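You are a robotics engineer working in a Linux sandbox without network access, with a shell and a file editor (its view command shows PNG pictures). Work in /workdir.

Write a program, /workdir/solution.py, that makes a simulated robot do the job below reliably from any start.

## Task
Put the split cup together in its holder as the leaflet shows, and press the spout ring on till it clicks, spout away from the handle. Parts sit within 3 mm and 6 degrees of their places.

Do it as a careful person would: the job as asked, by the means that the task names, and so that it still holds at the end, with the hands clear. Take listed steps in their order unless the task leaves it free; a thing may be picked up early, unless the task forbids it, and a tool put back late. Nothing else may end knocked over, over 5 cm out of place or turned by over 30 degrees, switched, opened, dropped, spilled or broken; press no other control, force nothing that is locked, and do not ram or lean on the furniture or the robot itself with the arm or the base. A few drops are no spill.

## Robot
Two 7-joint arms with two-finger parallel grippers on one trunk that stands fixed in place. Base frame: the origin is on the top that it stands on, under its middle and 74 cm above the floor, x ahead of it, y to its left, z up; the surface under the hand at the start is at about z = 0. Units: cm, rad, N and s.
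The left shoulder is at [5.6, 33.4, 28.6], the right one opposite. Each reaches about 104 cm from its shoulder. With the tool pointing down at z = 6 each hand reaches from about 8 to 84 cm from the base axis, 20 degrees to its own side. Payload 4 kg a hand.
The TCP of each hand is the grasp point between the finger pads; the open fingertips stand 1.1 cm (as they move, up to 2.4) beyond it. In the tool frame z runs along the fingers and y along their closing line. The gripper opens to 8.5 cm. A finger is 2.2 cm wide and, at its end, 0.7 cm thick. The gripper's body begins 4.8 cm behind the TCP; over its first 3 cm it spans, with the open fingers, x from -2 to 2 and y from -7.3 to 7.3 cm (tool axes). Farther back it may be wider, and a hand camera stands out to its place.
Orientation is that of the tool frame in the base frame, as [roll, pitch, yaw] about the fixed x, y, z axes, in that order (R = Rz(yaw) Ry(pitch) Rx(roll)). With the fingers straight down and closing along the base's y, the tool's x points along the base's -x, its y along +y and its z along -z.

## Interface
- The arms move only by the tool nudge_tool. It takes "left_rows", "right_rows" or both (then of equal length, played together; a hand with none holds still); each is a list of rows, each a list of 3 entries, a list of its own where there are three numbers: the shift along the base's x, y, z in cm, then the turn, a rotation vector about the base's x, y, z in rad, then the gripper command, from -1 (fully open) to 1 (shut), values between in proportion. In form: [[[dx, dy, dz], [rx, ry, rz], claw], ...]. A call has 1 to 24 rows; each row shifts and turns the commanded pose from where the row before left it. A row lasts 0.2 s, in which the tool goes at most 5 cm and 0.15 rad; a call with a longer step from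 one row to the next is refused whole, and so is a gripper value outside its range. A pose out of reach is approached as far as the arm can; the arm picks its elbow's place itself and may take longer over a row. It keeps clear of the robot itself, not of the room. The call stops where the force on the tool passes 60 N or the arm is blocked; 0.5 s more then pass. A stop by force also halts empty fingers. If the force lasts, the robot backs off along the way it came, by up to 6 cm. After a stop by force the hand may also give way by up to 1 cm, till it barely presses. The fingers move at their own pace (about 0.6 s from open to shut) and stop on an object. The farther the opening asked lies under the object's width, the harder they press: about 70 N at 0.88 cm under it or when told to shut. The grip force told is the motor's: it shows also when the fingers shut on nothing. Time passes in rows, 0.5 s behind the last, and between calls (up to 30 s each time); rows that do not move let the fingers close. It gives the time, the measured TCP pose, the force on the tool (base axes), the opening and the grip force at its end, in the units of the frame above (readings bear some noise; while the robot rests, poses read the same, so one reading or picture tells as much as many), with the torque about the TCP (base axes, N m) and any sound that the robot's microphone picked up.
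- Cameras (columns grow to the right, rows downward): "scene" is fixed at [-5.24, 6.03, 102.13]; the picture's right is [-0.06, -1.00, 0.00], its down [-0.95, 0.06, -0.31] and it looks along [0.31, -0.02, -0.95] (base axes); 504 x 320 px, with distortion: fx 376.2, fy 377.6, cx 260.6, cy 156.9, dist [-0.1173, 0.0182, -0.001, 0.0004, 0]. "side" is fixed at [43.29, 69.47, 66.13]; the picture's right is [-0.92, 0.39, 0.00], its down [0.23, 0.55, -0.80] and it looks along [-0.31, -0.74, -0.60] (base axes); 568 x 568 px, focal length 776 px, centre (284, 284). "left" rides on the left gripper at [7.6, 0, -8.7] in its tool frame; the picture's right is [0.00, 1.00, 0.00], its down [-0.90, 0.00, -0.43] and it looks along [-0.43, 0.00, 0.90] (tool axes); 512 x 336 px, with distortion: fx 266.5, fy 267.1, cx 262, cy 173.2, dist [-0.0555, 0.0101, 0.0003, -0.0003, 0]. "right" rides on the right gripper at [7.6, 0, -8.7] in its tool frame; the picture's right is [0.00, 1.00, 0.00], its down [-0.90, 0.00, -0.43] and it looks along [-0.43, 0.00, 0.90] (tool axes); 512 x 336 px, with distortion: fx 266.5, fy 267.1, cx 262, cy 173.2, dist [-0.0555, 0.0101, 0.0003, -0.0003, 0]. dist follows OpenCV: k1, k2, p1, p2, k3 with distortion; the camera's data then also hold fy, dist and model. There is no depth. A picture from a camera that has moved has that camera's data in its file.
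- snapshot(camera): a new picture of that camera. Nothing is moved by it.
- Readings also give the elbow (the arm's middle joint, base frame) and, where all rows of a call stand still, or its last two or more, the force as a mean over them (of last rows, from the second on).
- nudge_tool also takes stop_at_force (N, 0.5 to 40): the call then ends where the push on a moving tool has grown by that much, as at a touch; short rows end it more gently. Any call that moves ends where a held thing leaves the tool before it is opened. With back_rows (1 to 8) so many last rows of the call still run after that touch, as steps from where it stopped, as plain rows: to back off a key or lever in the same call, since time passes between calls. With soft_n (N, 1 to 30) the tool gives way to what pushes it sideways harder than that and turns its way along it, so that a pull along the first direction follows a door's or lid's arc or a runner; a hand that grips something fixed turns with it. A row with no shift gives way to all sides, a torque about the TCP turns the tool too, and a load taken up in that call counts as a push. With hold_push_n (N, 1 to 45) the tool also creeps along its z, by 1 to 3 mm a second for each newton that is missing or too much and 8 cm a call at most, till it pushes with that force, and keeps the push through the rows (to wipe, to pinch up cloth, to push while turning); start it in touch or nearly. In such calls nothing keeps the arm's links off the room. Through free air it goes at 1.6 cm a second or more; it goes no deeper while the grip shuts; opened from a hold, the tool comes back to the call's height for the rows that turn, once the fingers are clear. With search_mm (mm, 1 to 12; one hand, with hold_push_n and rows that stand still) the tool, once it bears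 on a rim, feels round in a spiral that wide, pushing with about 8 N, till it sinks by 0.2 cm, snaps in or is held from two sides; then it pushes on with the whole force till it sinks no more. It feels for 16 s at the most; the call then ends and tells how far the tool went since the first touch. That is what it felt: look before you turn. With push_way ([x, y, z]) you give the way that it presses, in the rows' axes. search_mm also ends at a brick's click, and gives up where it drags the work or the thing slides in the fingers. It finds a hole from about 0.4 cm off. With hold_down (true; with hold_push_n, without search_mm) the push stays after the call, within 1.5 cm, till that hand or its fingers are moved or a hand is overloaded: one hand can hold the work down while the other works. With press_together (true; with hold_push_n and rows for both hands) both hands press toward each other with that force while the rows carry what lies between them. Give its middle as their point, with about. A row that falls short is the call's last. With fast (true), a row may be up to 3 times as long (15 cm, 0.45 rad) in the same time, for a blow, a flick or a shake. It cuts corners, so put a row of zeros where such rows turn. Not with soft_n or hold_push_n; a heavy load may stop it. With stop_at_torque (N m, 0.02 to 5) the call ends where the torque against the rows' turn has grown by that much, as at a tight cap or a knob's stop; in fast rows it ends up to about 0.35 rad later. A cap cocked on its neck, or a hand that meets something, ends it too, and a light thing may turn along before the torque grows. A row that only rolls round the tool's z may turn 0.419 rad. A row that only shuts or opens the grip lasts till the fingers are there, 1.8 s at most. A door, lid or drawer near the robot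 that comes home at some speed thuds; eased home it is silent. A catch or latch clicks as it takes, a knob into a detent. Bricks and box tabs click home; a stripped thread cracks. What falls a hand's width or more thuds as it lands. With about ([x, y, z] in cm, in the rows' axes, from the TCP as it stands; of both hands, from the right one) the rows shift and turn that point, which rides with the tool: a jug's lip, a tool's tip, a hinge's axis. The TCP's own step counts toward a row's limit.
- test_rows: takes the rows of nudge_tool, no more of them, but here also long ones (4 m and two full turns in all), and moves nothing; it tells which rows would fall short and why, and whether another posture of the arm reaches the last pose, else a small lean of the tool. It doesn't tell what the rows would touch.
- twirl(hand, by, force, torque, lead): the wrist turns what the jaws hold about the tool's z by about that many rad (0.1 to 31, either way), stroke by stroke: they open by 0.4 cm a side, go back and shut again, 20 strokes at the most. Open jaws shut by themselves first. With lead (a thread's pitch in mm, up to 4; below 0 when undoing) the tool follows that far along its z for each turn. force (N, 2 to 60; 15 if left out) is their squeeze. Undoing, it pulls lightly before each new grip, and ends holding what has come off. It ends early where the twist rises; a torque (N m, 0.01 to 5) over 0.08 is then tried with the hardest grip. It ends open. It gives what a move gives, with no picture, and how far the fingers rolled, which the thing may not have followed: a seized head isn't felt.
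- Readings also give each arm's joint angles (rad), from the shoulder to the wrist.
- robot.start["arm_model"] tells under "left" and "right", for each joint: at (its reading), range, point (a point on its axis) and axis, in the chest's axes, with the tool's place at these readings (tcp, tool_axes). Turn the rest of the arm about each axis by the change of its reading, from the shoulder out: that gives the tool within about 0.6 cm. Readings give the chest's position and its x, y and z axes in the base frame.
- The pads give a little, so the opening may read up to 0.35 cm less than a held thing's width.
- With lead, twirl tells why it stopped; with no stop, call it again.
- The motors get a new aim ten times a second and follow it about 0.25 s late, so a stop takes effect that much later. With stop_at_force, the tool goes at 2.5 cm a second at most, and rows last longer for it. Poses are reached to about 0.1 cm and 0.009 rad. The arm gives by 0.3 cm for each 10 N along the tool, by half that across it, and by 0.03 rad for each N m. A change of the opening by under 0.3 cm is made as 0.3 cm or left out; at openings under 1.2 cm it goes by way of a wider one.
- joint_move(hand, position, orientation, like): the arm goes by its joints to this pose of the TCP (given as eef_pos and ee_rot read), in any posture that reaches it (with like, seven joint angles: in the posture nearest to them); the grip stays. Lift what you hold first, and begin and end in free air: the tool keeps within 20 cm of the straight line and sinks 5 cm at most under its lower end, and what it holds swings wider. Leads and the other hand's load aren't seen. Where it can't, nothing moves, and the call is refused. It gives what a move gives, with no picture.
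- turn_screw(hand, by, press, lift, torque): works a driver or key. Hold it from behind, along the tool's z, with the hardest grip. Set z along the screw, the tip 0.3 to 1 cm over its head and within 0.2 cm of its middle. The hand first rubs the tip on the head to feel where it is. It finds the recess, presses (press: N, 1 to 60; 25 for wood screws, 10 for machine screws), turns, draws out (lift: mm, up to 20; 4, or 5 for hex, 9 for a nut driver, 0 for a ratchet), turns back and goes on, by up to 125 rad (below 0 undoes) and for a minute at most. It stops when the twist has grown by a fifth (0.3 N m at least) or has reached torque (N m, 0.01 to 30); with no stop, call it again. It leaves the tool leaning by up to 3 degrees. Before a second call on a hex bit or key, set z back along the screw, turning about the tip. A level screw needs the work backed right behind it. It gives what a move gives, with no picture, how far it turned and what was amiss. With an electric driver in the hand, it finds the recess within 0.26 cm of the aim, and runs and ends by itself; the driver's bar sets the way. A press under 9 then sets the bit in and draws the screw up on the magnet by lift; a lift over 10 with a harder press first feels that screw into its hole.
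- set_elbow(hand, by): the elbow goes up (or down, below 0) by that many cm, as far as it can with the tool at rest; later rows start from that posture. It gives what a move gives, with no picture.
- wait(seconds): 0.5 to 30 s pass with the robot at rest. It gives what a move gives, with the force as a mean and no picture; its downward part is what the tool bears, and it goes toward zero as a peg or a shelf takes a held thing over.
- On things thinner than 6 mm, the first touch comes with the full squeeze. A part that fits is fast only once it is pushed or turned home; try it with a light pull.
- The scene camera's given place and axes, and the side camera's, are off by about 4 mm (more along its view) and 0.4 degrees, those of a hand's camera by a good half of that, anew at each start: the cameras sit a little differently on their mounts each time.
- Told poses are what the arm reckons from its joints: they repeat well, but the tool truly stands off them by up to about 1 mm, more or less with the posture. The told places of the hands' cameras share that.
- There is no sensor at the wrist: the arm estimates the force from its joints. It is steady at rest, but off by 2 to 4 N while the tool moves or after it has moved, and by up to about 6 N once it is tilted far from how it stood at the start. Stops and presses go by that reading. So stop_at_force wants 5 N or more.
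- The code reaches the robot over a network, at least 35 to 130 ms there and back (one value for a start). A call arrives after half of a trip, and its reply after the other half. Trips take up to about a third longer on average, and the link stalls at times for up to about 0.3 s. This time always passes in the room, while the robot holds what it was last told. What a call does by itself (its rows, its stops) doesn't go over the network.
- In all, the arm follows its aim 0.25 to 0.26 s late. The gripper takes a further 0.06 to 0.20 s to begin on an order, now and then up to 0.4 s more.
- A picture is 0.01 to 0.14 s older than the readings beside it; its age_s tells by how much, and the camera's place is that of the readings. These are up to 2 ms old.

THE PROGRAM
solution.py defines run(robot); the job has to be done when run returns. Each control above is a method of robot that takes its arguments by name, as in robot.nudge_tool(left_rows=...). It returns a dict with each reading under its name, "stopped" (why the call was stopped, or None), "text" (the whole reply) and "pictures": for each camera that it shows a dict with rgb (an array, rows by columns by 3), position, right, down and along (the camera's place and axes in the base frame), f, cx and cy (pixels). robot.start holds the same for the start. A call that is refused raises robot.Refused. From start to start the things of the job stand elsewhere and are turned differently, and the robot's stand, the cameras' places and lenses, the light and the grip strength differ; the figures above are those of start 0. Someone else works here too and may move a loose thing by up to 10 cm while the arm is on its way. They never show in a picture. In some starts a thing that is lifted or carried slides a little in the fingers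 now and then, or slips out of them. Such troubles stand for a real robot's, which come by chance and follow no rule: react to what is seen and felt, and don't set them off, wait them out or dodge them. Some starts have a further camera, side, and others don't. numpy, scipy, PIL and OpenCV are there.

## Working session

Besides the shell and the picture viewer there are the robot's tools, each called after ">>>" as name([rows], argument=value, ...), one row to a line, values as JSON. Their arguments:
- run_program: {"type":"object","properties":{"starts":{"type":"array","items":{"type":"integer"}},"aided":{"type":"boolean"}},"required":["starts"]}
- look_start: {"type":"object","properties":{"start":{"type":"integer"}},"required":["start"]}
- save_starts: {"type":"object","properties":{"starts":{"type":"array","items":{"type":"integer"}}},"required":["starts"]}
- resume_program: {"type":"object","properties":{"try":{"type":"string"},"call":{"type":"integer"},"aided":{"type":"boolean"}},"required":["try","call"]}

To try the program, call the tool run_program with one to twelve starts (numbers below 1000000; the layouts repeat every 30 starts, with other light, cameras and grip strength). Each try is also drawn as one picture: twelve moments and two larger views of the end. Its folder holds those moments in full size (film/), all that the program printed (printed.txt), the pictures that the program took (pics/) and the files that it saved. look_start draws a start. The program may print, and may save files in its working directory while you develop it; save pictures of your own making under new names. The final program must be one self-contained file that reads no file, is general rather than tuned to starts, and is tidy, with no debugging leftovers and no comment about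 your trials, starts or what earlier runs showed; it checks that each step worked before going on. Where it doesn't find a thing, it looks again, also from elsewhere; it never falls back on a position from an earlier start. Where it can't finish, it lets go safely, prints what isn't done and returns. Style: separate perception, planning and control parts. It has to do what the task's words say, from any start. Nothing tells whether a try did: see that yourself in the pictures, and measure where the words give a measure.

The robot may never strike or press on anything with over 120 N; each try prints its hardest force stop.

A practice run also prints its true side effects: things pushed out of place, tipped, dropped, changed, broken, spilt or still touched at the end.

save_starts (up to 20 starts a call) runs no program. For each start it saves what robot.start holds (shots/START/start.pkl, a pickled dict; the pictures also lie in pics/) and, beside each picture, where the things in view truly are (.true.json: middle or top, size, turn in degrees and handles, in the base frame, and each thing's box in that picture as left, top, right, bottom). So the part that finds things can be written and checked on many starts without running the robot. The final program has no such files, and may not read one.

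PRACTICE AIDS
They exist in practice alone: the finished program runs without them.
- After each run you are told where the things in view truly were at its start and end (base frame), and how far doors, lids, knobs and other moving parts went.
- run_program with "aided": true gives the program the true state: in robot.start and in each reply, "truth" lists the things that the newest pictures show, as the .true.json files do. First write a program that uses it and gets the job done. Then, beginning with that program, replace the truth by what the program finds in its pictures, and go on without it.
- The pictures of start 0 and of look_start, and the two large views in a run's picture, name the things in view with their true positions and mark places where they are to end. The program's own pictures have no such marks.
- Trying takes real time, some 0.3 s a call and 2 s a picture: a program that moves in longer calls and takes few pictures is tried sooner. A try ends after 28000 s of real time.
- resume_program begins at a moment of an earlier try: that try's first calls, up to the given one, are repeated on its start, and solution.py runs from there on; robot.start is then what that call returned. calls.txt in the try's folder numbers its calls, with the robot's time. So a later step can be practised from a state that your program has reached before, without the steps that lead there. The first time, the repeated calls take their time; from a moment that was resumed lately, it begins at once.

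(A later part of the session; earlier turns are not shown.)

```bash
cd /workdir && cat src/c_vision.py
```

```text
# =====================================================================================
# Perception
# =====================================================================================

# Middle and half width of the hue in degrees, then least and most saturation.
COLOURS = {"wood": (32, 17, 0.15, 0.56), "yellow": (43, 18, 0.55, 2), "pink": (348, 30, 0.33, 2),
           "blue": (238, 24, 0.34, 2), "teal": (177, 17, 0.33, 2)}
STEP = 0.5


def ramp(values, middle, width):
    return np.clip((values - middle) / width + 0.5, 0, 1)


def balanced(rgb):
    """The picture with the colour cast taken out, so that the table is grey."""
    image = rgb.astype(np.float32) + 4
    pixels = image[::4, ::4].reshape(-1, 3)
    usable = (pixels.min(1) > 50) & (pixels.max(1) < 254)
    if usable.sum() < 100:
        return image
    chroma = np.log(pixels[usable] / pixels[usable][:, 1:2])
    chroma = chroma[np.abs(chroma).max(1) < max(0.4, np.median(np.abs(chroma).max(1)))]
    counts, reds, blues = np.histogram2d(chroma[:, 0], chroma[:, 2], 40, [(-0.4, 0.4)] * 2)
    red, blue = np.unravel_index(cv2.GaussianBlur(counts, (0, 0), 1.0).argmax(), counts.shape)
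    return image / np.exp([reds[red] + 0.01, 0, blues[blue] + 0.01]).astype(np.float32)


class View:
    """One picture, with its camera's lens and place."""

    def __init__(self, picture, tool=None, opening=None):
        self.image = balanced(picture["rgb"])
        self.focal = np.array([picture["f"], picture.get("fy", picture["f"])])
        self.centre = np.array([picture["cx"], picture["cy"]])
        self.lens = np.array(picture.get("dist", np.zeros(5)), float)
        self.told = np.eye(4)
        axes = np.column_stack([picture["right"], picture["down"], picture["along"]])
        self.told[:3, :3] = Rotation.from_matrix(axes).as_matrix()
        self.told[:3, 3] = picture["position"]
        self.camera, self.tool = self.told, tool
        self.fingers = [] if tool is None else [Body(Shape(finger_solids(opening), 5), tool)]
        self._hsv = cv2.cvtColor(cv2.GaussianBlur(self.image, (0, 0), 0.5) / 255, cv2.COLOR_RGB2HSV)
        self._maps = {}

    def correct(self, mount):
        """Allow for how the camera truly sits on its mount."""
        self.camera = self.told @ mount
        return self

    def colour(self, name):
        """How much each pixel has the named colour, from 0 to 1."""
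        if name not in self._maps:
            middle, half, least, most = COLOURS[name]
            hue, saturation, value = cv2.split(self._hsv)
            off = np.abs((hue - middle + 180) % 360 - 180)
            self._maps[name] = (ramp(-off, -half, 8) * ramp(saturation, least, 0.4 * min(least, 0.35))
                                * ramp(-saturation, -most, 0.1) * ramp(value, 0.07, 0.04))
        return self._maps[name]

    def pixels(self, local):
        """Pixels of points given in the camera's frame."""
        depth = np.maximum(local[..., 2], 1e-3)
        x, y = np.clip(local[..., 0] / depth, -1.6, 1.6), np.clip(local[..., 1] / depth, -1.6, 1.6)
        k1, k2, p1, p2, k3 = self.lens
        r2 = x * x + y * y
        scale = 1 + r2 * (k1 + r2 * (k2 + r2 * k3))
        bent = np.stack([x * scale + 2 * p1 * x * y + p2 * (r2 + 2 * x * x),
                         y * scale + p1 * (r2 + 2 * y * y) + 2 * p2 * x * y], -1)
        return bent * self.focal + self.centre

    def project(self, points):
        return self.pixels(apply(inverse(self.camera), points))

    def on_level(self, pixels, height):
        """The points at this height that the pixels show, and their depths."""
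        matrix = np.array([[self.focal[0], 0, self.centre[0]], [0, self.focal[1], self.centre[1]], [0, 0, 1]])
        rays = cv2.undistortPoints(np.reshape(pixels, (-1, 1, 2)).astype(float), matrix, self.lens)[:, 0]
        rays = np.column_stack([rays, np.ones(len(rays))]) @ self.camera[:3, :3].T
        depths = (height - self.camera[2, 3]) / np.minimum(rays[:, 2], -1e-3)
        return self.camera[:3, 3] + rays * depths[:, None], depths

    def inside(self, pixels, border=0):
        size = np.array(self.image.shape[1::-1])
        return np.all((pixels >= border) & (pixels <= size - 1 - border), -1)

    def unhidden(self, points, others=(), colour=None):
        """Which points have no finger or other body before them, and not that colour right behind."""
        nearest, blends = np.full(len(points), np.inf), np.zeros(len(points), bool)
        for margin, group in ((0.3, self.fingers), (0.15, others)):
            for body in group:
                back = inverse(body.frame)
                hit = body.shape.first_hit(apply(back, self.camera[:3, 3]), apply(back, points), margin)
                blends[hit < nearest] = colour is not None and body.colour == colour
                nearest = np.minimum(nearest, hit)
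        return (nearest > 1) & ~blends

    def shows(self, body, others):
        """The share of a body's visible edges that have its colour just inside them."""
        shape = body.shape
        points = apply(body.frame, shape.points - 0.17 * unit(shape.normals_a + shape.normals_b))
        pixels = self.project(points)
        pixels = pixels[self.inside(pixels) & self.unhidden(points, others)]
        return sample(self.colour(body.colour), pixels[None]).mean() if len(pixels) > 8 else 0.0


def sample(image, pixels):
    pixels = pixels.astype(np.float32)
    return cv2.remap(image, pixels[..., 0], pixels[..., 1], cv2.INTER_LINEAR,
                     borderMode=cv2.BORDER_REPLICATE)


def steepest_fall(profiles, allowed):
    """Index, with a fraction, and size of the steepest fall in each row."""
    offsets = np.arange(-4, 5)
    kernel = (-offsets * np.exp(-0.5 * (offsets * STEP / 0.6) ** 2)).astype(np.float32)
    fall = cv2.filter2D(profiles.astype(np.float32), -1, kernel[None] / kernel[:4].sum(),
                        borderType=cv2.BORDER_REPLICATE)
    peak = np.zeros(fall.shape, bool)
    peak[:, 1:-1] = (fall[:, 1:-1] >= fall[:, :-2]) & (fall[:, 1:-1] > fall[:, 2:])
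    merit = fall * peak * allowed
    best = np.clip(merit.argmax(1), 1, fall.shape[1] - 2)
    rows = np.arange(len(fall))
    before, at, after = (fall[rows, best + k] for k in (-1, 0, 1))
    fraction = np.clip(0.5 * (before - after) / np.minimum(before - 2 * at + after, -1e-9), -0.5, 0.5)
    return best + fraction, np.where(merit.max(1) > 0, at, 0)


class Outline:
    """The silhouette of a coloured shape."""

    def __init__(self, shape, colour, others=()):
        self.shape, self.colour, self.others = shape, colour, others

    def edges(self, view, eye):
        return self.shape.outline(eye, 1 / view.focal[0])

    def locate(self, view, lines, offsets, reach):
        """Along each line of pixels, where the colour ends, and whether it clearly does."""
        rows = np.arange(len(lines))[:, None]
        kernel = np.array([[1, 1, 1, 1, 0, 0, 0, -1, -1, -1, -1]], np.float32) / 4
        drop = cv2.filter2D(sample(view.colour(self.colour), lines), -1, kernel,
                            borderType=cv2.BORDER_REPLICATE)
        rough = (drop * (np.abs(offsets) <= reach) * (1 - 0.4 * (offsets / reach) ** 2)).argmax(1)
        rough = np.clip(rough, 6, len(offsets) - 7)[:, None]
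        colours = sample(view.image, lines)
        inner = colours[rows, rough + np.arange(-6, -3)].mean(1)
        outer = unit(colours[rows, rough + np.arange(4, 7)].mean(1) + 8)
        own = unit(inner - np.sum(inner * outer, 1, keepdims=True) * outer)
        near = np.abs(np.arange(len(offsets)) - rough) <= 4
        index, size = steepest_fall(np.sum(colours * own[:, None], 2), near)
        return offsets[0] + index * STEP, (drop[rows, rough][:, 0] > 0.4) & (size > 1.5)


class Rim:
    """The middle line of the cup's rim, which is lighter than what lies to either side."""

    def __init__(self, others=()):
        self.others, self.colour = others, None

    def edges(self, view, eye):
        radial = revolve([(1, 0)], np.arange(180) * 2 * np.pi / 180)
        return radial * RIM_MIDDLE + UP * CUP_RIM, np.cross(UP, radial), radial

    def locate(self, view, lines, offsets, reach):
        light = sample(view.image, lines).min(2)
        kernel = np.array([[-1, -1, -1, 0, 0, 2, 2, 2, 0, 0, -1, -1, -1]], np.float32)
        ridge = cv2.filter2D(light, -1, kernel, borderType=cv2.BORDER_REPLICATE)
        crest = (ridge * (np.abs(offsets) <= reach) * (1 - 0.4 * (offsets / reach) ** 2)).argmax(1)
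        steps = np.arange(len(offsets)) - crest[:, None]
        outer, fall = steepest_fall(light, (steps >= 0) & (steps <= 6))
        inner, rise = steepest_fall(-light, (steps <= 0) & (steps >= -6))
        return offsets[0] + (inner + outer) / 2 * STEP, np.minimum(rise, fall) > 0.04 * light.max(1)


class Match:
    """A model's edge points, each paired with the edge found beside it in a picture."""

    def __init__(self, model, view, frame, camera, reach):
        self.view = view
        to_camera = inverse(camera) @ frame
        points, tangents, out = model.edges(view, inverse(to_camera)[:3, 3])
        at, ahead, outside = (view.pixels(apply(to_camera, points + 0.02 * way))
                              for way in (0, tangents, out))
        normals = unit((ahead - at)[:, ::-1] * [1, -1])
        normals *= np.sign(np.sum(normals * (outside - at), 1))[:, None]
        seen = view.inside(at, 4)
        seen[seen] = view.unhidden(apply(view.camera @ to_camera, points[seen]), model.others, model.colour)
        points, at, normals = points[seen], at[seen], normals[seen]
        self.expected = len(points)
        shift, found = np.zeros(0), np.zeros(0, bool)
        if self.expected:
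            offsets = np.arange(-reach - 3, reach + 3.01, STEP)
            lines = at[:, None] + offsets[None, :, None] * normals[:, None]
            shift, found = model.locate(view, lines, offsets, reach)
        self.points, self.normals = points[found], normals[found]
        self.targets = at[found] + shift[found, None] * self.normals

    def errors(self, frame, camera):
        at = self.view.pixels(apply(inverse(camera) @ frame, self.points))
        return np.sum((at - self.targets) * self.normals, 1)


class Fit:
    """Numbers that make models' edges fall on the pictures' edges.

    items are (model, view) pairs; place(x) gives a (model pose, camera pose) pair for each.
    spread says how far from zero each number is expected to lie. Afterwards x holds the numbers,
    support the share of each item's edge points that was confirmed and count their number.
    """

    def __init__(self, items, place, spread, reaches=(8, 5, 3, 2, 2), start=None):
        spread = np.asarray(spread, float)
        self.x = np.zeros(len(spread)) if start is None else np.array(start, float)
        for reach in reaches:
            self.matches = [Match(model, view, *poses, reach)
                            for (model, view), poses in zip(items, place(self.x))]
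            for scale in (reach / 2, reach / 3, reach / 4, reach / 5):
                self._descend(place, spread, scale)
        self.places = place(self.x)
        self.count = np.array([np.sum(np.abs(match.errors(*poses)) < 1.0)
                               for match, poses in zip(self.matches, self.places)])
        self.expected = np.array([match.expected for match in self.matches])
        self.support = self.count / np.maximum(self.expected, 1)

    def _errors(self, places):
        return np.concatenate([match.errors(*poses) for match, poses in zip(self.matches, places)])

    def _descend(self, place, spread, scale):
        errors = self._errors(place(self.x))
        slopes = np.column_stack([(self._errors(place(self.x + 1e-4 * axis)) - errors) / 1e-4
                                  for axis in np.eye(len(self.x))])
        weights = 1 / (1 + (errors / scale) ** 2) ** 2 / max(1.0, scale) ** 2
        stiffness = slopes.T @ (slopes * weights[:, None]) + np.diag(spread ** -2)
        self.x = self.x - np.linalg.solve(stiffness, slopes.T @ (weights * errors) + self.x / spread ** 2)
        self.doubt = np.sqrt(np.diag(np.linalg.inv(stiffness)))
```

```bash
cd /workdir && cat src/d_finding.py src/e_scene.py
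```

```text
# --- Finding things anywhere on the table. ---------------------------------------------

TABLE_LOW, TABLE_HIGH = np.array([-8.0, -55.0]), np.array([68.0, 55.0])

# How far a thing's shift and turn may be from what is expected.
ON_TABLE = (1.0, 1.0, 0.05, 1e-3, 1e-3, 0.15)
IN_RACK = (0.3, 0.3, 0.05, 0.02, 0.02, 0.05)

# Coloured spots of the leaflet's print: along its y, and up the sheet.
LEAFLET_SPOTS = {"teal": [(12.7, 10.4), (12.7, 8.8), (11.2, 13.4), (5.3, 7.5), (7.3, 9.0), (-4.3, 7.1),
                          (-1.2, 8.3), (-7.2, 8.6), (-9.1, 8.9), (-11.3, 6.6), (-17.4, 6.6), (-14.4, 3.8),
                          (-14.4, 9.4)],
                 "yellow": [(6.0, 21.2), (4.2, 22.3)], "pink": [(-4.0, 21.5), (-6.0, 22.0)],
                 "blue": [(-14.2, 21.8), (-15.6, 20.6)]}


def leaflet_match(views, places, blur):
    """How well the print is seen for each (x, y, yaw) of the leaflet."""
    cos, sin = np.cos(places[:, 2:]), np.sin(places[:, 2:])
    total = np.zeros(len(places))
    for colour, spots in LEAFLET_SPOTS.items():
        x, y, z = np.array([LEAFLET_SLOPE * up + (0, along, 0) for along, up in spots]).T
        points = np.stack([places[:, :1] + cos * x - sin * y, places[:, 1:2] + sin * x + cos * y,
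                           z + 0 * cos], -1)
        for view in views:
            spread = blur * view.focal[0] / view.camera[2, 3]
            seen = np.sqrt(cv2.GaussianBlur(view.colour(colour), (0, 0), spread).clip(0))
            pixels = view.project(points)
            total += np.sum((sample(seen, pixels) - 0.2) * view.inside(pixels), 1)
    return total


def find_leaflet(views):
    def best_of(xs, ys, yaws, blur):
        places = np.stack(np.meshgrid(xs, ys, yaws), -1).reshape(-1, 3)
        match = leaflet_match(views, places, blur)
        return places[match.argmax()], match.max()

    (x, y, yaw), _ = best_of(np.arange(20, 70, 1.4), np.arange(-35, 35, 1.4), np.arange(-0.6, 0.61, 0.1), 0.8)
    steps = np.linspace(-1, 1, 11)
    (x, y, yaw), match = best_of(x + 1.5 * steps, y + 1.5 * steps, yaw + 0.12 * steps, 0.35)
    return upright(x, y, yaw) if match > 5 else None


def patches(view, colour, height, least_area, others):
    """Patches of a colour over the table: middle point, pixels a cm and half size in pixels."""
    _, _, stats, _ = cv2.connectedComponentsWithStats(
        cv2.morphologyEx((view.colour(colour) > 0.5).astype(np.uint8), cv2.MORPH_CLOSE, np.ones((3, 3))))
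    if len(stats) < 2:
        return []
    halves = stats[1:, 2:4] / 2
    points, depths = view.on_level(stats[1:, :2] + halves - 0.5, height)
    scales = view.focal[0] / depths
    keep = (stats[1:, 4] / scales ** 2 > least_area) & view.unhidden(points, others)
    keep &= np.all((points[:, :2] > TABLE_LOW) & (points[:, :2] < TABLE_HIGH), 1)
    return list(zip(points[keep], scales[keep], halves[keep]))


def slide_outline(view, shape, frame, tint, scale, half):
    """The best level shift of a placed shape's outline over a colour map, and its contrast."""
    points, _, out = shape.outline(apply(inverse(frame), view.camera[:3, 3]), 1 / view.focal[0])
    middle = apply(frame, (shape.low + shape.high) / 2)
    centre = view.project(middle)
    offset = max(0.28, 1.4 / scale)
    inner, outer = (view.project(apply(frame, points + side * offset * out)) - centre for side in (-1, 1))
    if len(points) < 10 or np.abs(outer).max() > 300:
        return 0.0, frame
    radius = np.abs(np.vstack([inner, outer])).max(0).astype(int) + 2
    kernel = np.zeros(2 * radius[::-1] + 1, np.float32)
    for pixels, sign in ((inner, 1), (outer, -1)):
        np.add.at(kernel, tuple((pixels + radius).round().astype(int).T[::-1]), sign / len(points))
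    play = (np.abs(half - radius) + 1.5 * scale).astype(int)
    window = cv2.getRectSubPix(tint, tuple(2 * (radius + play) + 1), tuple(centre))
    _, contrast, _, best = cv2.minMaxLoc(cv2.matchTemplate(window, kernel, cv2.TM_CCORR))
    found, _ = view.on_level(centre + best - play, middle[2])
    return contrast, shifted(frame, found[0] - middle)


def guess_poses(view, shape, colour, rests, others, near=None):
    """(contrast, pose) guesses for a shape that rests in one of these poses, shifted over the table."""
    guesses = []
    middle = (shape.low + shape.high) / 2
    least_area = 0.07 * np.prod(np.sort(shape.high - shape.low)[1:])
    for point, scale, half in patches(view, colour, apply(rests[0], middle)[2], least_area, others):
        if near is not None and np.linalg.norm(point[:2] - near[:2]) > 16:
            continue
        tint = cv2.GaussianBlur(view.colour(colour), (0, 0), max(0.6, 0.15 * scale))
        for rest in rests:
            frame = shifted(rest, (point - apply(rest, middle)) * (1, 1, 0))
            guesses.append(slide_outline(view, shape, frame, tint, scale, half))
    return guesses


def turned(rest, span=2 * np.pi, step=0.175):
    count = int(round(span / step))
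    return [upright(0, 0, span * n / count) @ rest for n in range(count)]


def best_distinct(rated, count, alike):
    """The best (merit, pose) pairs, leaving out those that are like a better one."""
    kept = []
    for merit, frame in sorted(rated, key=lambda pair: -pair[0]):
        if len(kept) < count and not any(alike(*gap_between(frame, other)) for _, other in kept):
            kept.append((merit, frame))
    return kept


def fit_pose(models, views, frame, spread=ON_TABLE, reaches=(5, 3, 2)):
    """Shift and turn a thing to fit the views: the share of its edges found, and its pose."""
    items = [(model, view) for model in models for view in views]

    def place(x):
        moved = nudged(frame, x)
        return [(moved, view.camera) for _, view in items]

    fit = Fit(items, place, spread, reaches)
    return fit.count.sum() / max(fit.expected.sum(), 40), fit.places[0][0]


def find_resting(views, shape, colour, rests, others, near=None):
    """(merit, pose) pairs for a shape on the table, the best first."""
    guesses = [guess for view in views for guess in guess_poses(view, shape, colour, rests, others, near)]
    guesses = best_distinct([guess for guess in guesses if guess[0] > 0.2], 8,
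                            lambda distance, angle: distance < 2 and angle < 0.4)
    fits = [fit_pose([Outline(shape, colour, others)], views, frame) for _, frame in guesses]
    return best_distinct(fits, 3, lambda distance, angle: distance < 1.5)


def find_cup(views, others):
    """The cup's pose: its holder gives the place, the block under its rail the direction."""
    found = []
    for _, holder in find_resting(views, HOLDER, "wood", turned(np.eye(4), np.pi / 2), others):
        models = [Outline(HOLDER, "wood", others + [Body(CUP, holder)]), Rim()]
        fits = [fit_pose(models, [view], holder, (1, 1, 0.3, 1e-4, 1e-4, 0.15)) for view in views]
        found.append((np.mean(sorted(merit for merit, _ in fits)[-2:]), holder))
    merit, holder = max(found, key=lambda pair: pair[0], default=(0, None))
    if merit < 0.5:
        return None

    def wood_at_block(cup):
        points = apply(cup, [(x, -5.95, RAIL_FOOT) for x in (-0.7, 0, 0.7)])
        shares = [sample(view.colour("wood"), view.project(points)[None]).mean() for view in views
                  if view.inside(view.project(points)).all()
                  and view.unhidden(points, [Body(CUP_BODY, cup)]).all()]
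        return np.mean(shares) if shares else 0.5

    return min((holder @ quarter for quarter in turned(np.eye(4), step=np.pi / 2)), key=wood_at_block)


def find_rack(views, others, near=None):
    found = find_resting(views, RACK, "wood", turned(np.eye(4), np.pi), others, near)
    return found[0][1] if found and found[0][0] > 0.3 else None


def find_racked(views, rack, kind):
    """(merit, pose) pairs for dividers of this kind in the rack's slots, the best first."""
    model = Outline(kind.shape, kind.colour, [Body(RACK, rack)])
    spread = (0.2, 0.2, 0.03, 0.01, 0.01, 0.02)
    fits = [fit_pose([model], views, rack @ pose((x, 0, RACK_FLOOR)), spread, (4, 2)) for x in RACK_SLOTS]
    return sorted(fits, key=lambda pair: -pair[0])


def calibrate(views, cup, others):
    """From views round the cup: the cup's pose and the camera's mount, or None if they do not fit."""
    models = [Outline(HOLDER, "wood", others + [Body(CUP, cup)]), Rim(others)]
    items = [(model, view) for view in views for model in models]

    def place(x):
        moved, mount = cup @ upright(*x[:3]), pose(x[3:6], x[6:])
        return [(moved, view.told @ mount) for _, view in items]

    fit = Fit(items, place, (1, 1, 0.1, 0.25, 0.25, 0.35, 0.005, 0.005, 0.005), (12, 8, 5, 3, 2, 2))
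    if np.sum(fit.support[::2] > 0.6) < 2:
        return None
    return fit.places[0][0], pose(fit.x[3:6], fit.x[6:])


# --- What is known about the table. ----------------------------------------------------

# How far the cup may seem to shift and turn between views, and a part in the tool's axes.
CUP_PLAY = (0.08, 0.08, 0.08, 0.002, 0.002, 0.004)
GRIP_PLAY = (0.2, 0.08, 0.5, 0.02, 0.06, 0.05)


@dataclass(eq=False)
class Part:
    """where is None while the part is in a hand or has not been found."""
    kind: Kind
    where: np.ndarray = None
    racked: bool = False
    placed: bool = False


class Scene:
    def __init__(self):
        self.leaflet = self.cup = self.rack = None
        self.parts = [Part(kind) for kind, _ in STEPS]

    def bodies(self, *without):
        """All that is known to stand about, but for the given parts and shapes."""
        things = [Body(LEAFLET, self.leaflet), Body(HOLDER, self.cup, "wood"), Body(CUP, self.cup),
                  Body(RACK, self.rack, "wood")]
        things += [Body(part.kind.shape, part.where, part.kind.colour)
                   for part in self.parts if part not in without]
        return ROBOT + [body for body in things if body.frame is not None and body.shape not in without]

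    def loose(self, kind=None):
        return [part for part in self.parts if not part.placed and kind in (None, part.kind)]

    def find_parts(self, views):
        """Find the rack and every part that is not yet on the cup."""
        for part in self.loose():
            part.where, part.racked = None, False
        self.rack = find_rack(views, self.bodies(RACK))
        for kind in DIVIDERS:
            if self.rack is not None and self.loose(kind):
                for part, (merit, frame) in zip(self.loose(kind), find_racked(views, self.rack, kind)):
                    if merit > 0.12:
                        part.where, part.racked = frame, True
        for part in reversed(self.loose()):
            if part.where is None:
                merit, frame = self._search(part, views)
                part.where = frame if merit > 0.3 else None

    def _search(self, part, views, near=None):
        kind = part.kind
        found = find_resting(views, kind.shape, kind.colour, turned(np.eye(4)), self.bodies(part), near)
        return found[0] if found else (0.0, None)

    def follow_part(self, part, view, search):
        """Bring a part's pose up to date from a close view; False if it is not seen there."""
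        model = Outline(part.kind.shape, part.kind.colour, self.bodies(part))
        fits = [fit_pose([model], [view], part.where, IN_RACK if part.racked else ON_TABLE, (8, 5, 3, 2, 2))]
        if search and not part.racked:
            fits.append(self._search(part, [view], part.where[:3, 3]))
        merit, frame = max(fits, key=lambda pair: pair[0])
        log("FOLLOW", part.kind.name, [round(float(m), 2) for m, _ in fits], vec(frame), "was", vec(part.where))  # DEV
        if merit > 0.5:
            part.where = frame
        return merit > 0.5

    def sight_held(self, view, cup, kind, held, opening):
        """One view of a held part over the cup: the cup's pose, the part's pose in the tool, and
        the shares of the holder's and the part's edges that were found."""
        pivot = pose((0, 0, fingertip(opening) - 0.6))
        others = self.bodies(HOLDER) + [Body(kind.shape, view.tool @ held)]
        rim_others = [body for body in others if body.shape is not CUP]
        models = [Outline(HOLDER, "wood", others), Rim(rim_others),
                  Outline(kind.shape, kind.colour, self.bodies(CUP))]

        def place(x):
            moved = cup @ pose(x[:3], x[3:6])
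            slid = view.tool @ pivot @ pose(x[6:9], x[9:]) @ inverse(pivot) @ held
            return [(moved, view.camera), (moved, view.camera), (slid, view.camera)]

        fits = []
        for slide in (0, 0.7, 1.4):
            start = np.concatenate([np.zeros(6), -slide * view.tool[2, :3], np.zeros(3)])
            fits.append(Fit([(model, view) for model in models], place, CUP_PLAY + GRIP_PLAY, start=start))
            if fits[-1].support[2] > 0.8:
                break
        fit = max(fits, key=lambda fit: fit.support[2])
        log("AIM", vec(inverse(fit.places[0][0]) @ fit.places[2][0]), "x", fit.x, fit.support.round(2), fit.count, len(fits))  # DEV
        return fit.places[0][0], inverse(view.tool) @ fit.places[2][0], fit.support[0], fit.support[2]

    def sight_placed(self, part, view, frame):
        """Whether the view shows a part at this pose on the cup."""
        others = self.bodies(part, CUP) + [Body(CUP_BODY, self.cup)]
        share = view.shows(Body(part.kind.shape, frame, part.kind.colour), others)
        log("PLACED", part.kind.name, round(share, 2))  # DEV
        return share > 0.55
```

```bash
cd /workdir && cat src/f_planning.py src/g_control.py
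```

```text
# =====================================================================================
# Planning
# =====================================================================================

DOWN = np.diag([-1.0, 1.0, -1.0, 1.0])
WRIST = (0, 0, -31.0)
TWIST_LIMIT = 2.75
CLEAR = 3.0
FAR_LOOK, NEAR_LOOK, HOVER = 10.0, 3.5, 12.5


def tool_pose(at, yaw, lean=0.0):
    """Fingers down. At yaw 0 the camera is on the -x side; a lean tips the wrist away from it."""
    return pose(at, (0, 0, yaw)) @ pose(turn=(0, lean, 0)) @ DOWN


def backed(tool, by):
    return tool @ pose((0, 0, -by))


def at_height(frame, z):
    return shifted(frame, UP * (z - frame[2, 3]))


PARKED = {"left": tool_pose((32, 42, 38), np.pi), "right": tool_pose((32, -42, 38), np.pi)}

# Two rounds of places from which the hand cameras see the whole table.
STATIONS = [[("right", tool_pose((26, -32, 38), np.pi / 2)), ("right", tool_pose((38, -8, 38), np.pi, 0.2)),
             ("left", tool_pose((26, 28, 38), -np.pi / 2)), ("left", tool_pose((24, 8, 38), np.pi))],
            [("left", tool_pose((42, 22, 38), np.pi, 0.2)), ("left", tool_pose((16, 10, 38), -np.pi / 2)),
             ("right", tool_pose((42, -26, 38), np.pi, 0.2)), ("right", tool_pose((16, -12, 38), np.pi / 2)),
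             ("right", tool_pose((30, 0, 38), np.pi / 2))]]


# --- Ways for a hand. ------------------------------------------------------------------

def heading_and_tilt(tool):
    """A tool's orientation as a turn about the vertical after a tilt about a level axis."""
    turn = Rotation.from_matrix((tool @ DOWN)[:3, :3])
    yaw = wrap(2 * np.arctan2(*turn.as_quat()[2:]))
    return yaw, (Rotation.from_rotvec(-yaw * UP) * turn).as_rotvec()


def bearing(side, tool):
    """Direction of the wrist from its arm's shoulder."""
    x, y, _ = apply(tool, WRIST) - SHOULDERS[side]
    return np.arctan2(y, x)


def twist_of(side, tool):
    """About how far the last joint stands from the middle of its range."""
    return wrap(heading_and_tilt(tool)[0] - bearing(side, tool) + np.pi)


def turn_for(side, start, twist, goal):
    """The change of heading from start to goal that keeps the last joint within its range."""
    return twist_of(side, goal) - twist + wrap(bearing(side, goal) - bearing(side, start))


def strain(side, tool):
    """Zero for a pose that an arm reaches with ease, infinite for one that it can't."""
    reach = np.linalg.norm(apply(tool, WRIST) - SHOULDERS[side])
    nearness = max((31 - reach) / 5.5, (reach - 66) / 7, (abs(twist_of(side, tool)) - 2) / (TWIST_LIMIT - 2))
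    return np.inf if nearness > 1 else max(nearness, 0) ** 2


def between(start, goal, turn=None, step=4.0, swing=0.13):
    """Poses along a straight move, without the first; turn is the change of heading."""
    (yaw, tilt), (last_yaw, last_tilt) = heading_and_tilt(start), heading_and_tilt(goal)
    turn = wrap(last_yaw - yaw) if turn is None else turn
    shift = goal[:3, 3] - start[:3, 3]
    angle = np.hypot(turn, np.linalg.norm(last_tilt - tilt) * 1.2)
    count = max(1, int(np.ceil(max(np.linalg.norm(shift) / step, angle / swing))))
    return [pose(start[:3, 3] + share * shift, (yaw + share * turn) * UP)
            @ pose(turn=tilt + share * (last_tilt - tilt)) @ DOWN
            for share in np.arange(1, count + 1) / count]


def gap(body, other):
    """Room between two bodies, up to CLEAR."""
    relative = inverse(other.frame) @ body.frame
    return min(other.shape.nearest(apply(relative, body.shape.points), CLEAR),
               body.shape.nearest(apply(inverse(relative), other.shape.points), CLEAR))


def room_for(load, tool, obstacles):
    """Least room between the obstacles or the table and the load, whose poses are in the tool frame."""
    room = CLEAR
    for carried in load:
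        body = Body(carried.shape, tool @ carried.frame)
        corners = apply(body.frame, body.shape.corners)
        low, high = corners.min(0) - CLEAR, corners.max(0) + CLEAR
        room = min(room, corners[:, 2].min())
        for other in obstacles:
            theirs = apply(other.frame, other.shape.corners)
            if np.all(theirs.min(0) < high) and np.all(theirs.max(0) > low):
                room = min(room, gap(body, other))
    return room


def empty_hand(opening):
    return [Body(gripper(opening), np.eye(4))]


def round_shoulder(side, path, step):
    """The path, bent outward where it would bring the wrist too near its shoulder."""
    offsets = np.array([apply(tool, WRIST) for tool in path]) - SHOULDERS[side]
    least = min(29.0, *np.linalg.norm(offsets[[0, -1]], axis=1))
    lacks = np.sqrt(np.maximum(least ** 2 - offsets[:, 2] ** 2, 0)) - np.linalg.norm(offsets[:, :2], axis=1)
    bent = [shifted(tool, max(lack, 0) * way) for tool, lack, way in zip(path, lacks, unit(offsets * (1, 1, 0)))]
    return [tool for a, b in zip(bent, bent[1:]) for tool in between(a, b, step=step + 0.9, swing=0.145)]


def routes(side, start, twist, goal, load, obstacles, step):
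    """Ways from start to goal that keep clear of the obstacles, lowest first."""
    turn = turn_for(side, start, twist, goal)
    ends = min(room_for(load, start, obstacles), room_for(load, goal, obstacles))
    level = max(start[2, 3], goal[2, 3])
    for height in [level + rise for rise in (0, 4, 8, 13, 19, 26, 34) if level + rise < 50]:
        first, last = at_height(start, height), at_height(goal, height)
        across = round_shoulder(side, [first] + between(first, last, turn, step), step)
        if any(room_for(load, tool, obstacles) < 1.5 for tool in [first] + across):
            continue
        rise, fall = (between(a, b, 0, step) if abs(a[2, 3] - b[2, 3]) > 0.01 else []
                      for a, b in ((start, first), (last, goal)))
        if all(room_for(load, tool, obstacles) >= min(ends, 1.0) - 0.3 for tool in rise + fall):
            yield rise + across + fall


def way_out(start, load, obstacles, length):
    """Where to go from a tight place: straight up, unless back along the fingers is clearer."""
    ends = shifted(start, length * UP), backed(start, length)
    up, back = (min(room_for(load, tool, obstacles) for tool in between(start, end, 0, 1.0)[2:]) for end in ends)
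    return ends[1] if up < min(back, 1.0) - 0.1 and back > 0.2 else ends[0]


# --- Grips. ----------------------------------------------------------------------------

# tool is the tool's pose in the part's frame; width is the part's between the pads.
Grip = namedtuple("Grip", "tool width opening cost")
Plan = namedtuple("Plan", "cost side part grip goal")
LEANS = np.linspace(-0.8, 0.8, 9)
LET_GO = 1.0


def pinch(point, depth, yaw, lean, width, opening, cost=0.0):
    """A grip whose fingertips reach by depth past the point."""
    tool = backed(tool_pose(point, yaw, lean), fingertip(width) - depth)
    return Grip(tool, width, opening, cost + 4 * lean ** 2)


def tab_grips():
    return [pinch((0, 0, DIVIDER_BODY + 0.75 + 0.4 * abs(lean)), 0.55, yaw, lean, TAB_WIDTH, 4.2)
            for yaw in (0, np.pi) for lean in LEANS]


def handle_grips():
    across = [pinch((0, 0.7 + 0.6 * abs(lean), 4.2), 2.4 - abs(lean), yaw, lean, 1.45, opening,
                    cost + (4 - opening) / 3)
              for yaw, cost in ((np.pi / 2, 0.0), (-np.pi / 2, 0.1)) for lean in LEANS for opening in (4, 2.8)]
    along = [pinch((0, 0, 3.6), 1.6 - 0.6 * abs(lean), yaw, lean, 4.38, 6.2) for yaw in (0, np.pi) for lean in LEANS]
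    return across + along


def collar_grips():
    return [pinch(apply(upright(0, 0, angle), (0, 4.48, 1.8 + 0.7 * abs(lean))), 0.6, angle + yaw, lean,
                  0.4, 2.2, 0.3 * abs(angle))
            for angle in np.linspace(-2.4, 2.4, 13) for yaw in (0, np.pi) for lean in LEANS[1:-1]]


GRIPS = {**dict.fromkeys(DIVIDERS, tab_grips()), HANDLE: handle_grips(), RING: collar_grips()}


def pick_cost(part, grip, obstacles):
    """What it costs, in tight room and poor sight, to take a part with this grip."""
    tool = part.where @ grip.tool
    room = min(room_for(empty_hand(grip.opening), backed(tool, by), obstacles)
               for by in (0, NEAR_LOOK, FAR_LOOK))
    alike = [apply(inverse(tool), body.frame[:3, 3]) for body in obstacles if body.colour == part.kind.colour]
    blends = any(-5 < x < 0 and abs(y) < 3 for x, y, _ in alike)
    return np.inf if room < 0.3 else 2 * max(0, 1.3 - room) + 0.5 * blends


def plans(scene, parts, goals):
    """Ways to take one of the parts to one of the goals in a single grip, the best first."""
    found = []
    for part in parts:
        obstacles = scene.bodies(part)
        for grip in GRIPS[part.kind]:
            pick, options = part.where @ grip.tool, []
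            for goal in goals:
                tools = (pick, backed(pick, FAR_LOOK), goal @ grip.tool, at_height(goal, HOVER) @ grip.tool)
                strains = {side: sum(strain(side, tool) for tool in tools) for side in SHOULDERS}
                if np.isfinite(min(strains.values())) and room_for(
                        empty_hand(grip.width + LET_GO), shifted(goal @ grip.tool, 0.3 * UP), obstacles) > 0.1:
                    options += [(cost, side, goal) for side, cost in strains.items()]
            cost = grip.cost + pick_cost(part, grip, obstacles) if options else np.inf
            found += [Plan(cost + more, side, part, grip, goal) for more, side, goal in options]
    return sorted((plan for plan in found if np.isfinite(plan.cost)), key=lambda plan: plan.cost)


def free_spots(obstacles, count):
    """Places on the table with room round them and in good reach of both hands, the best first."""
    spots = np.array([(x, y, 1.0) for x in range(16, 50, 2) for y in range(-30, 31, 2)])
    room = np.min([body.shape.distance(apply(inverse(body.frame), spots)) for body in obstacles], 0)
    reach = np.linalg.norm(spots[:, None, :2] - np.array(list(SHOULDERS.values()))[:, :2], axis=2)
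    merit = np.minimum(room, 11) - 0.4 * np.maximum(26 - reach.min(1), 0) - 0.15 * np.maximum(reach.max(1) - 55, 0)
    return spots[np.argsort(-merit)[:count], :2]


def resting_goals(scene, part):
    """Upright poses for a part on free places of the table."""
    return [upright(x, y, yaw) for x, y in free_spots(scene.bodies(part), 1)
            for yaw in np.arange(6) * np.pi / 3]


def centred(held, grip):
    """A part's pose in the tool after the closing fingers have pushed it between them."""
    planned = inverse(grip.tool)
    turn = turn_between(planned, held) * (0, 1, 0)
    shift = apply(held, grip.tool[:3, 3]) * (1, 0, 1)
    return pose(shift, turn) @ planned


def plan_paths(plan, start, twist):
    """The legs of a plan in outline, for asking the arm whether it reaches along them."""
    pick, put = plan.part.where @ plan.grip.tool, plan.goal @ plan.grip.tool
    look, level = backed(pick, FAR_LOOK), at_height(plan.goal, HOVER + 2) @ plan.grip.tool
    lifted, high = at_height(pick, level[2, 3]), at_height(look, max(look[2, 3], start[2, 3]))

    def across(a, twist, b):
        return round_shoulder(plan.side, [a] + between(a, b, turn_for(plan.side, a, twist, b)), 4.0)

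    return [across(start, twist, high), [look, pick, lifted],
            across(lifted, twist_of(plan.side, lifted), level), [put]]


# --- Poses over the cup. ---------------------------------------------------------------

PRESS_OPENING = 8.3


def over_cup(side, cup, twist):
    """A pose from which the hand's camera sees the cup and its holder from close by."""
    tool = tool_pose(apply(cup, (0, 0, 20)), 0)
    return tool_pose(tool[:3, 3], bearing(side, tool) + np.pi + twist)


def press_poses(scene, ring):
    """(side, tool pose in the cup) pairs with a fingertip on the collar at either side, the best first."""
    height = RING_RESTS + RING_TOP + fingertip(PRESS_OPENING)
    tools = [tool_pose((0, 0, height), yaw + skew) for yaw in (np.pi / 2, -np.pi / 2) for skew in (0, 0.6, -0.6)]
    rated = [(strain(side, scene.cup @ tool) + 0.5 * abs(tool[0, 0]), side, tool)
             for side in SHOULDERS for tool in tools
             if room_for(empty_hand(PRESS_OPENING), scene.cup @ tool, scene.bodies(ring)) > 0.3]
    return [(side, tool) for cost, side, tool in sorted(rated, key=lambda row: row[0]) if np.isfinite(cost)]


# =====================================================================================
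# Control
# =====================================================================================


class Trouble(Exception):
    """A step did not go as planned; the job looks again and tries anew."""


class Link:
    """The robot and its latest readings."""

    def __init__(self, robot):
        self.robot, self.readings = robot, dict(robot.start)
        self.snapped = False

    def call(self, name, **arguments):
        try:
            reply = getattr(self.robot, name)(**arguments)
        except self.robot.Refused as refusal:
            raise Trouble(f"{name} was refused: {refusal}")
        self.readings.update(reply)
        self.snapped |= any(line.startswith("heard") and ("snap" in line or "click" in line)
                            for line in reply.get("text", "").splitlines())
        return reply

    def picture(self, camera):
        return self.call("snapshot", camera=camera)["pictures"][camera]


class Hand:
    """One arm with its gripper and camera.

    aim is the commanded pose of the tool, part what the hand holds and held that part's pose in
    the tool. mount corrects the camera's told place; cup is the cup's pose as this hand sees it.
    """

    def __init__(self, link, side):
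        self.link, self.side = link, side
        self.claw = 1 - 2 * min(self.opening / FULL_OPENING, 1.0)
        self.aim, self.mount, self.cup = self.tool, np.eye(4), None
        self.part = self.held = None

    def _read(self, name):
        return np.array(self.link.readings[f"{self.side}_{name}"], float)

    @property
    def tool(self):
        return pose(self._read("eef_pos"), Rotation.from_euler("xyz", self._read("ee_rot")).as_rotvec())

    @property
    def opening(self):
        return float(self._read("width"))

    @property
    def force(self):
        return self._read("force")

    @property
    def twist(self):
        joint = self._read("joint angles")[6] * (1 if self.side == "right" else -1)
        return joint + wrap(twist_of(self.side, self.tool) - joint)

    @property
    def load(self):
        """The hand and what it holds, in the tool frame."""
        return empty_hand(self.opening) + ([Body(self.part.kind.shape, self.held)] if self.part else [])

    def _rows(self, path):
        return [[(b[:3, 3] - a[:3, 3]).tolist(), turn_between(a, b).tolist(), self.claw]
                for a, b in zip([self.aim] + path, path)]

    def can_follow(self, *paths):
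        """Whether the arm reaches along these paths, one after the other."""
        most = 24 // len(paths)
        keys = [tool for path in paths for tool in path[::-1][::-(-len(path) // most)][::-1]]
        try:
            reply = self.link.call("test_rows", **{self.side + "_rows": self._rows(keys)})
        except Trouble:
            return False
        return "fall short" not in reply["text"]

    def follow(self, path, **options):
        """Go through the poses; gives the reason if the arm stopped early."""
        for first in range(0, len(path), 24):
            piece = path[first:first + 24]
            reply = self.link.call("nudge_tool", **{self.side + "_rows": self._rows(piece)}, **options)
            stopped = reply["stopped"] or ("out of reach" if "out of reach" in reply["text"] else None)
            self.aim = self.tool if stopped else piece[-1]
            if self.part is not None and self.opening < 0.15:
                name, self.part = self.part.kind.name, None
                raise Trouble(f"the {name} slipped out of the fingers")
            if stopped:
                return stopped
        return None

    def move(self, goal, step=3.0, **options):
        return self.follow(between(self.aim, goal, step=step), **options)

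    def reach(self, goal, step=3.0, **options):
        """A straight move that has to arrive."""
        stopped = self.move(goal, step, **options)
        if stopped:
            raise Trouble(f"the {self.side} hand was stopped: {stopped}")

    def settle(self, goal, point=(0, 0, 0), within=0.03, tries=4):
        """Small steps until a point that rides with the tool stands over its place at the goal."""
        for _ in range(tries):
            error = apply(goal, point) - apply(self.tool, point)
            if np.linalg.norm(error[:2]) < within and abs(error[2]) < 0.12:
                break
            self.follow([shifted(self.aim, 0.8 * error)])

    def withdraw(self, length, obstacles):
        self.reach(way_out(self.aim, self.load, obstacles, length), 1.0)

    def route_to(self, goal, obstacles):
        for path in routes(self.side, self.aim, self.twist, goal, self.load, obstacles, 3.0 if self.part else 4.0):
            if self.can_follow(path):
                return path
        return None

    def travel(self, goal, obstacles):
        path = self.route_to(goal, obstacles)
        if path is None:
            raise Trouble(f"the {self.side} hand has no way to {goal[:3, 3].round(1)}")
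        stopped = self.follow(path)
        distance, angle = gap_between(self.tool, goal)
        if distance > 0.6 or angle > 0.05:
            raise Trouble(f"the {self.side} hand did not arrive: {stopped}")

    def set_opening(self, width):
        claw = float(np.clip(1 - 2 * width / FULL_OPENING, -1, 1))
        if abs(claw - self.claw) > 0.01:
            self.claw = claw
            self.follow([self.aim])

    def look(self):
        return View(self.link.picture(self.side), self.tool, self.opening).correct(self.mount)
```

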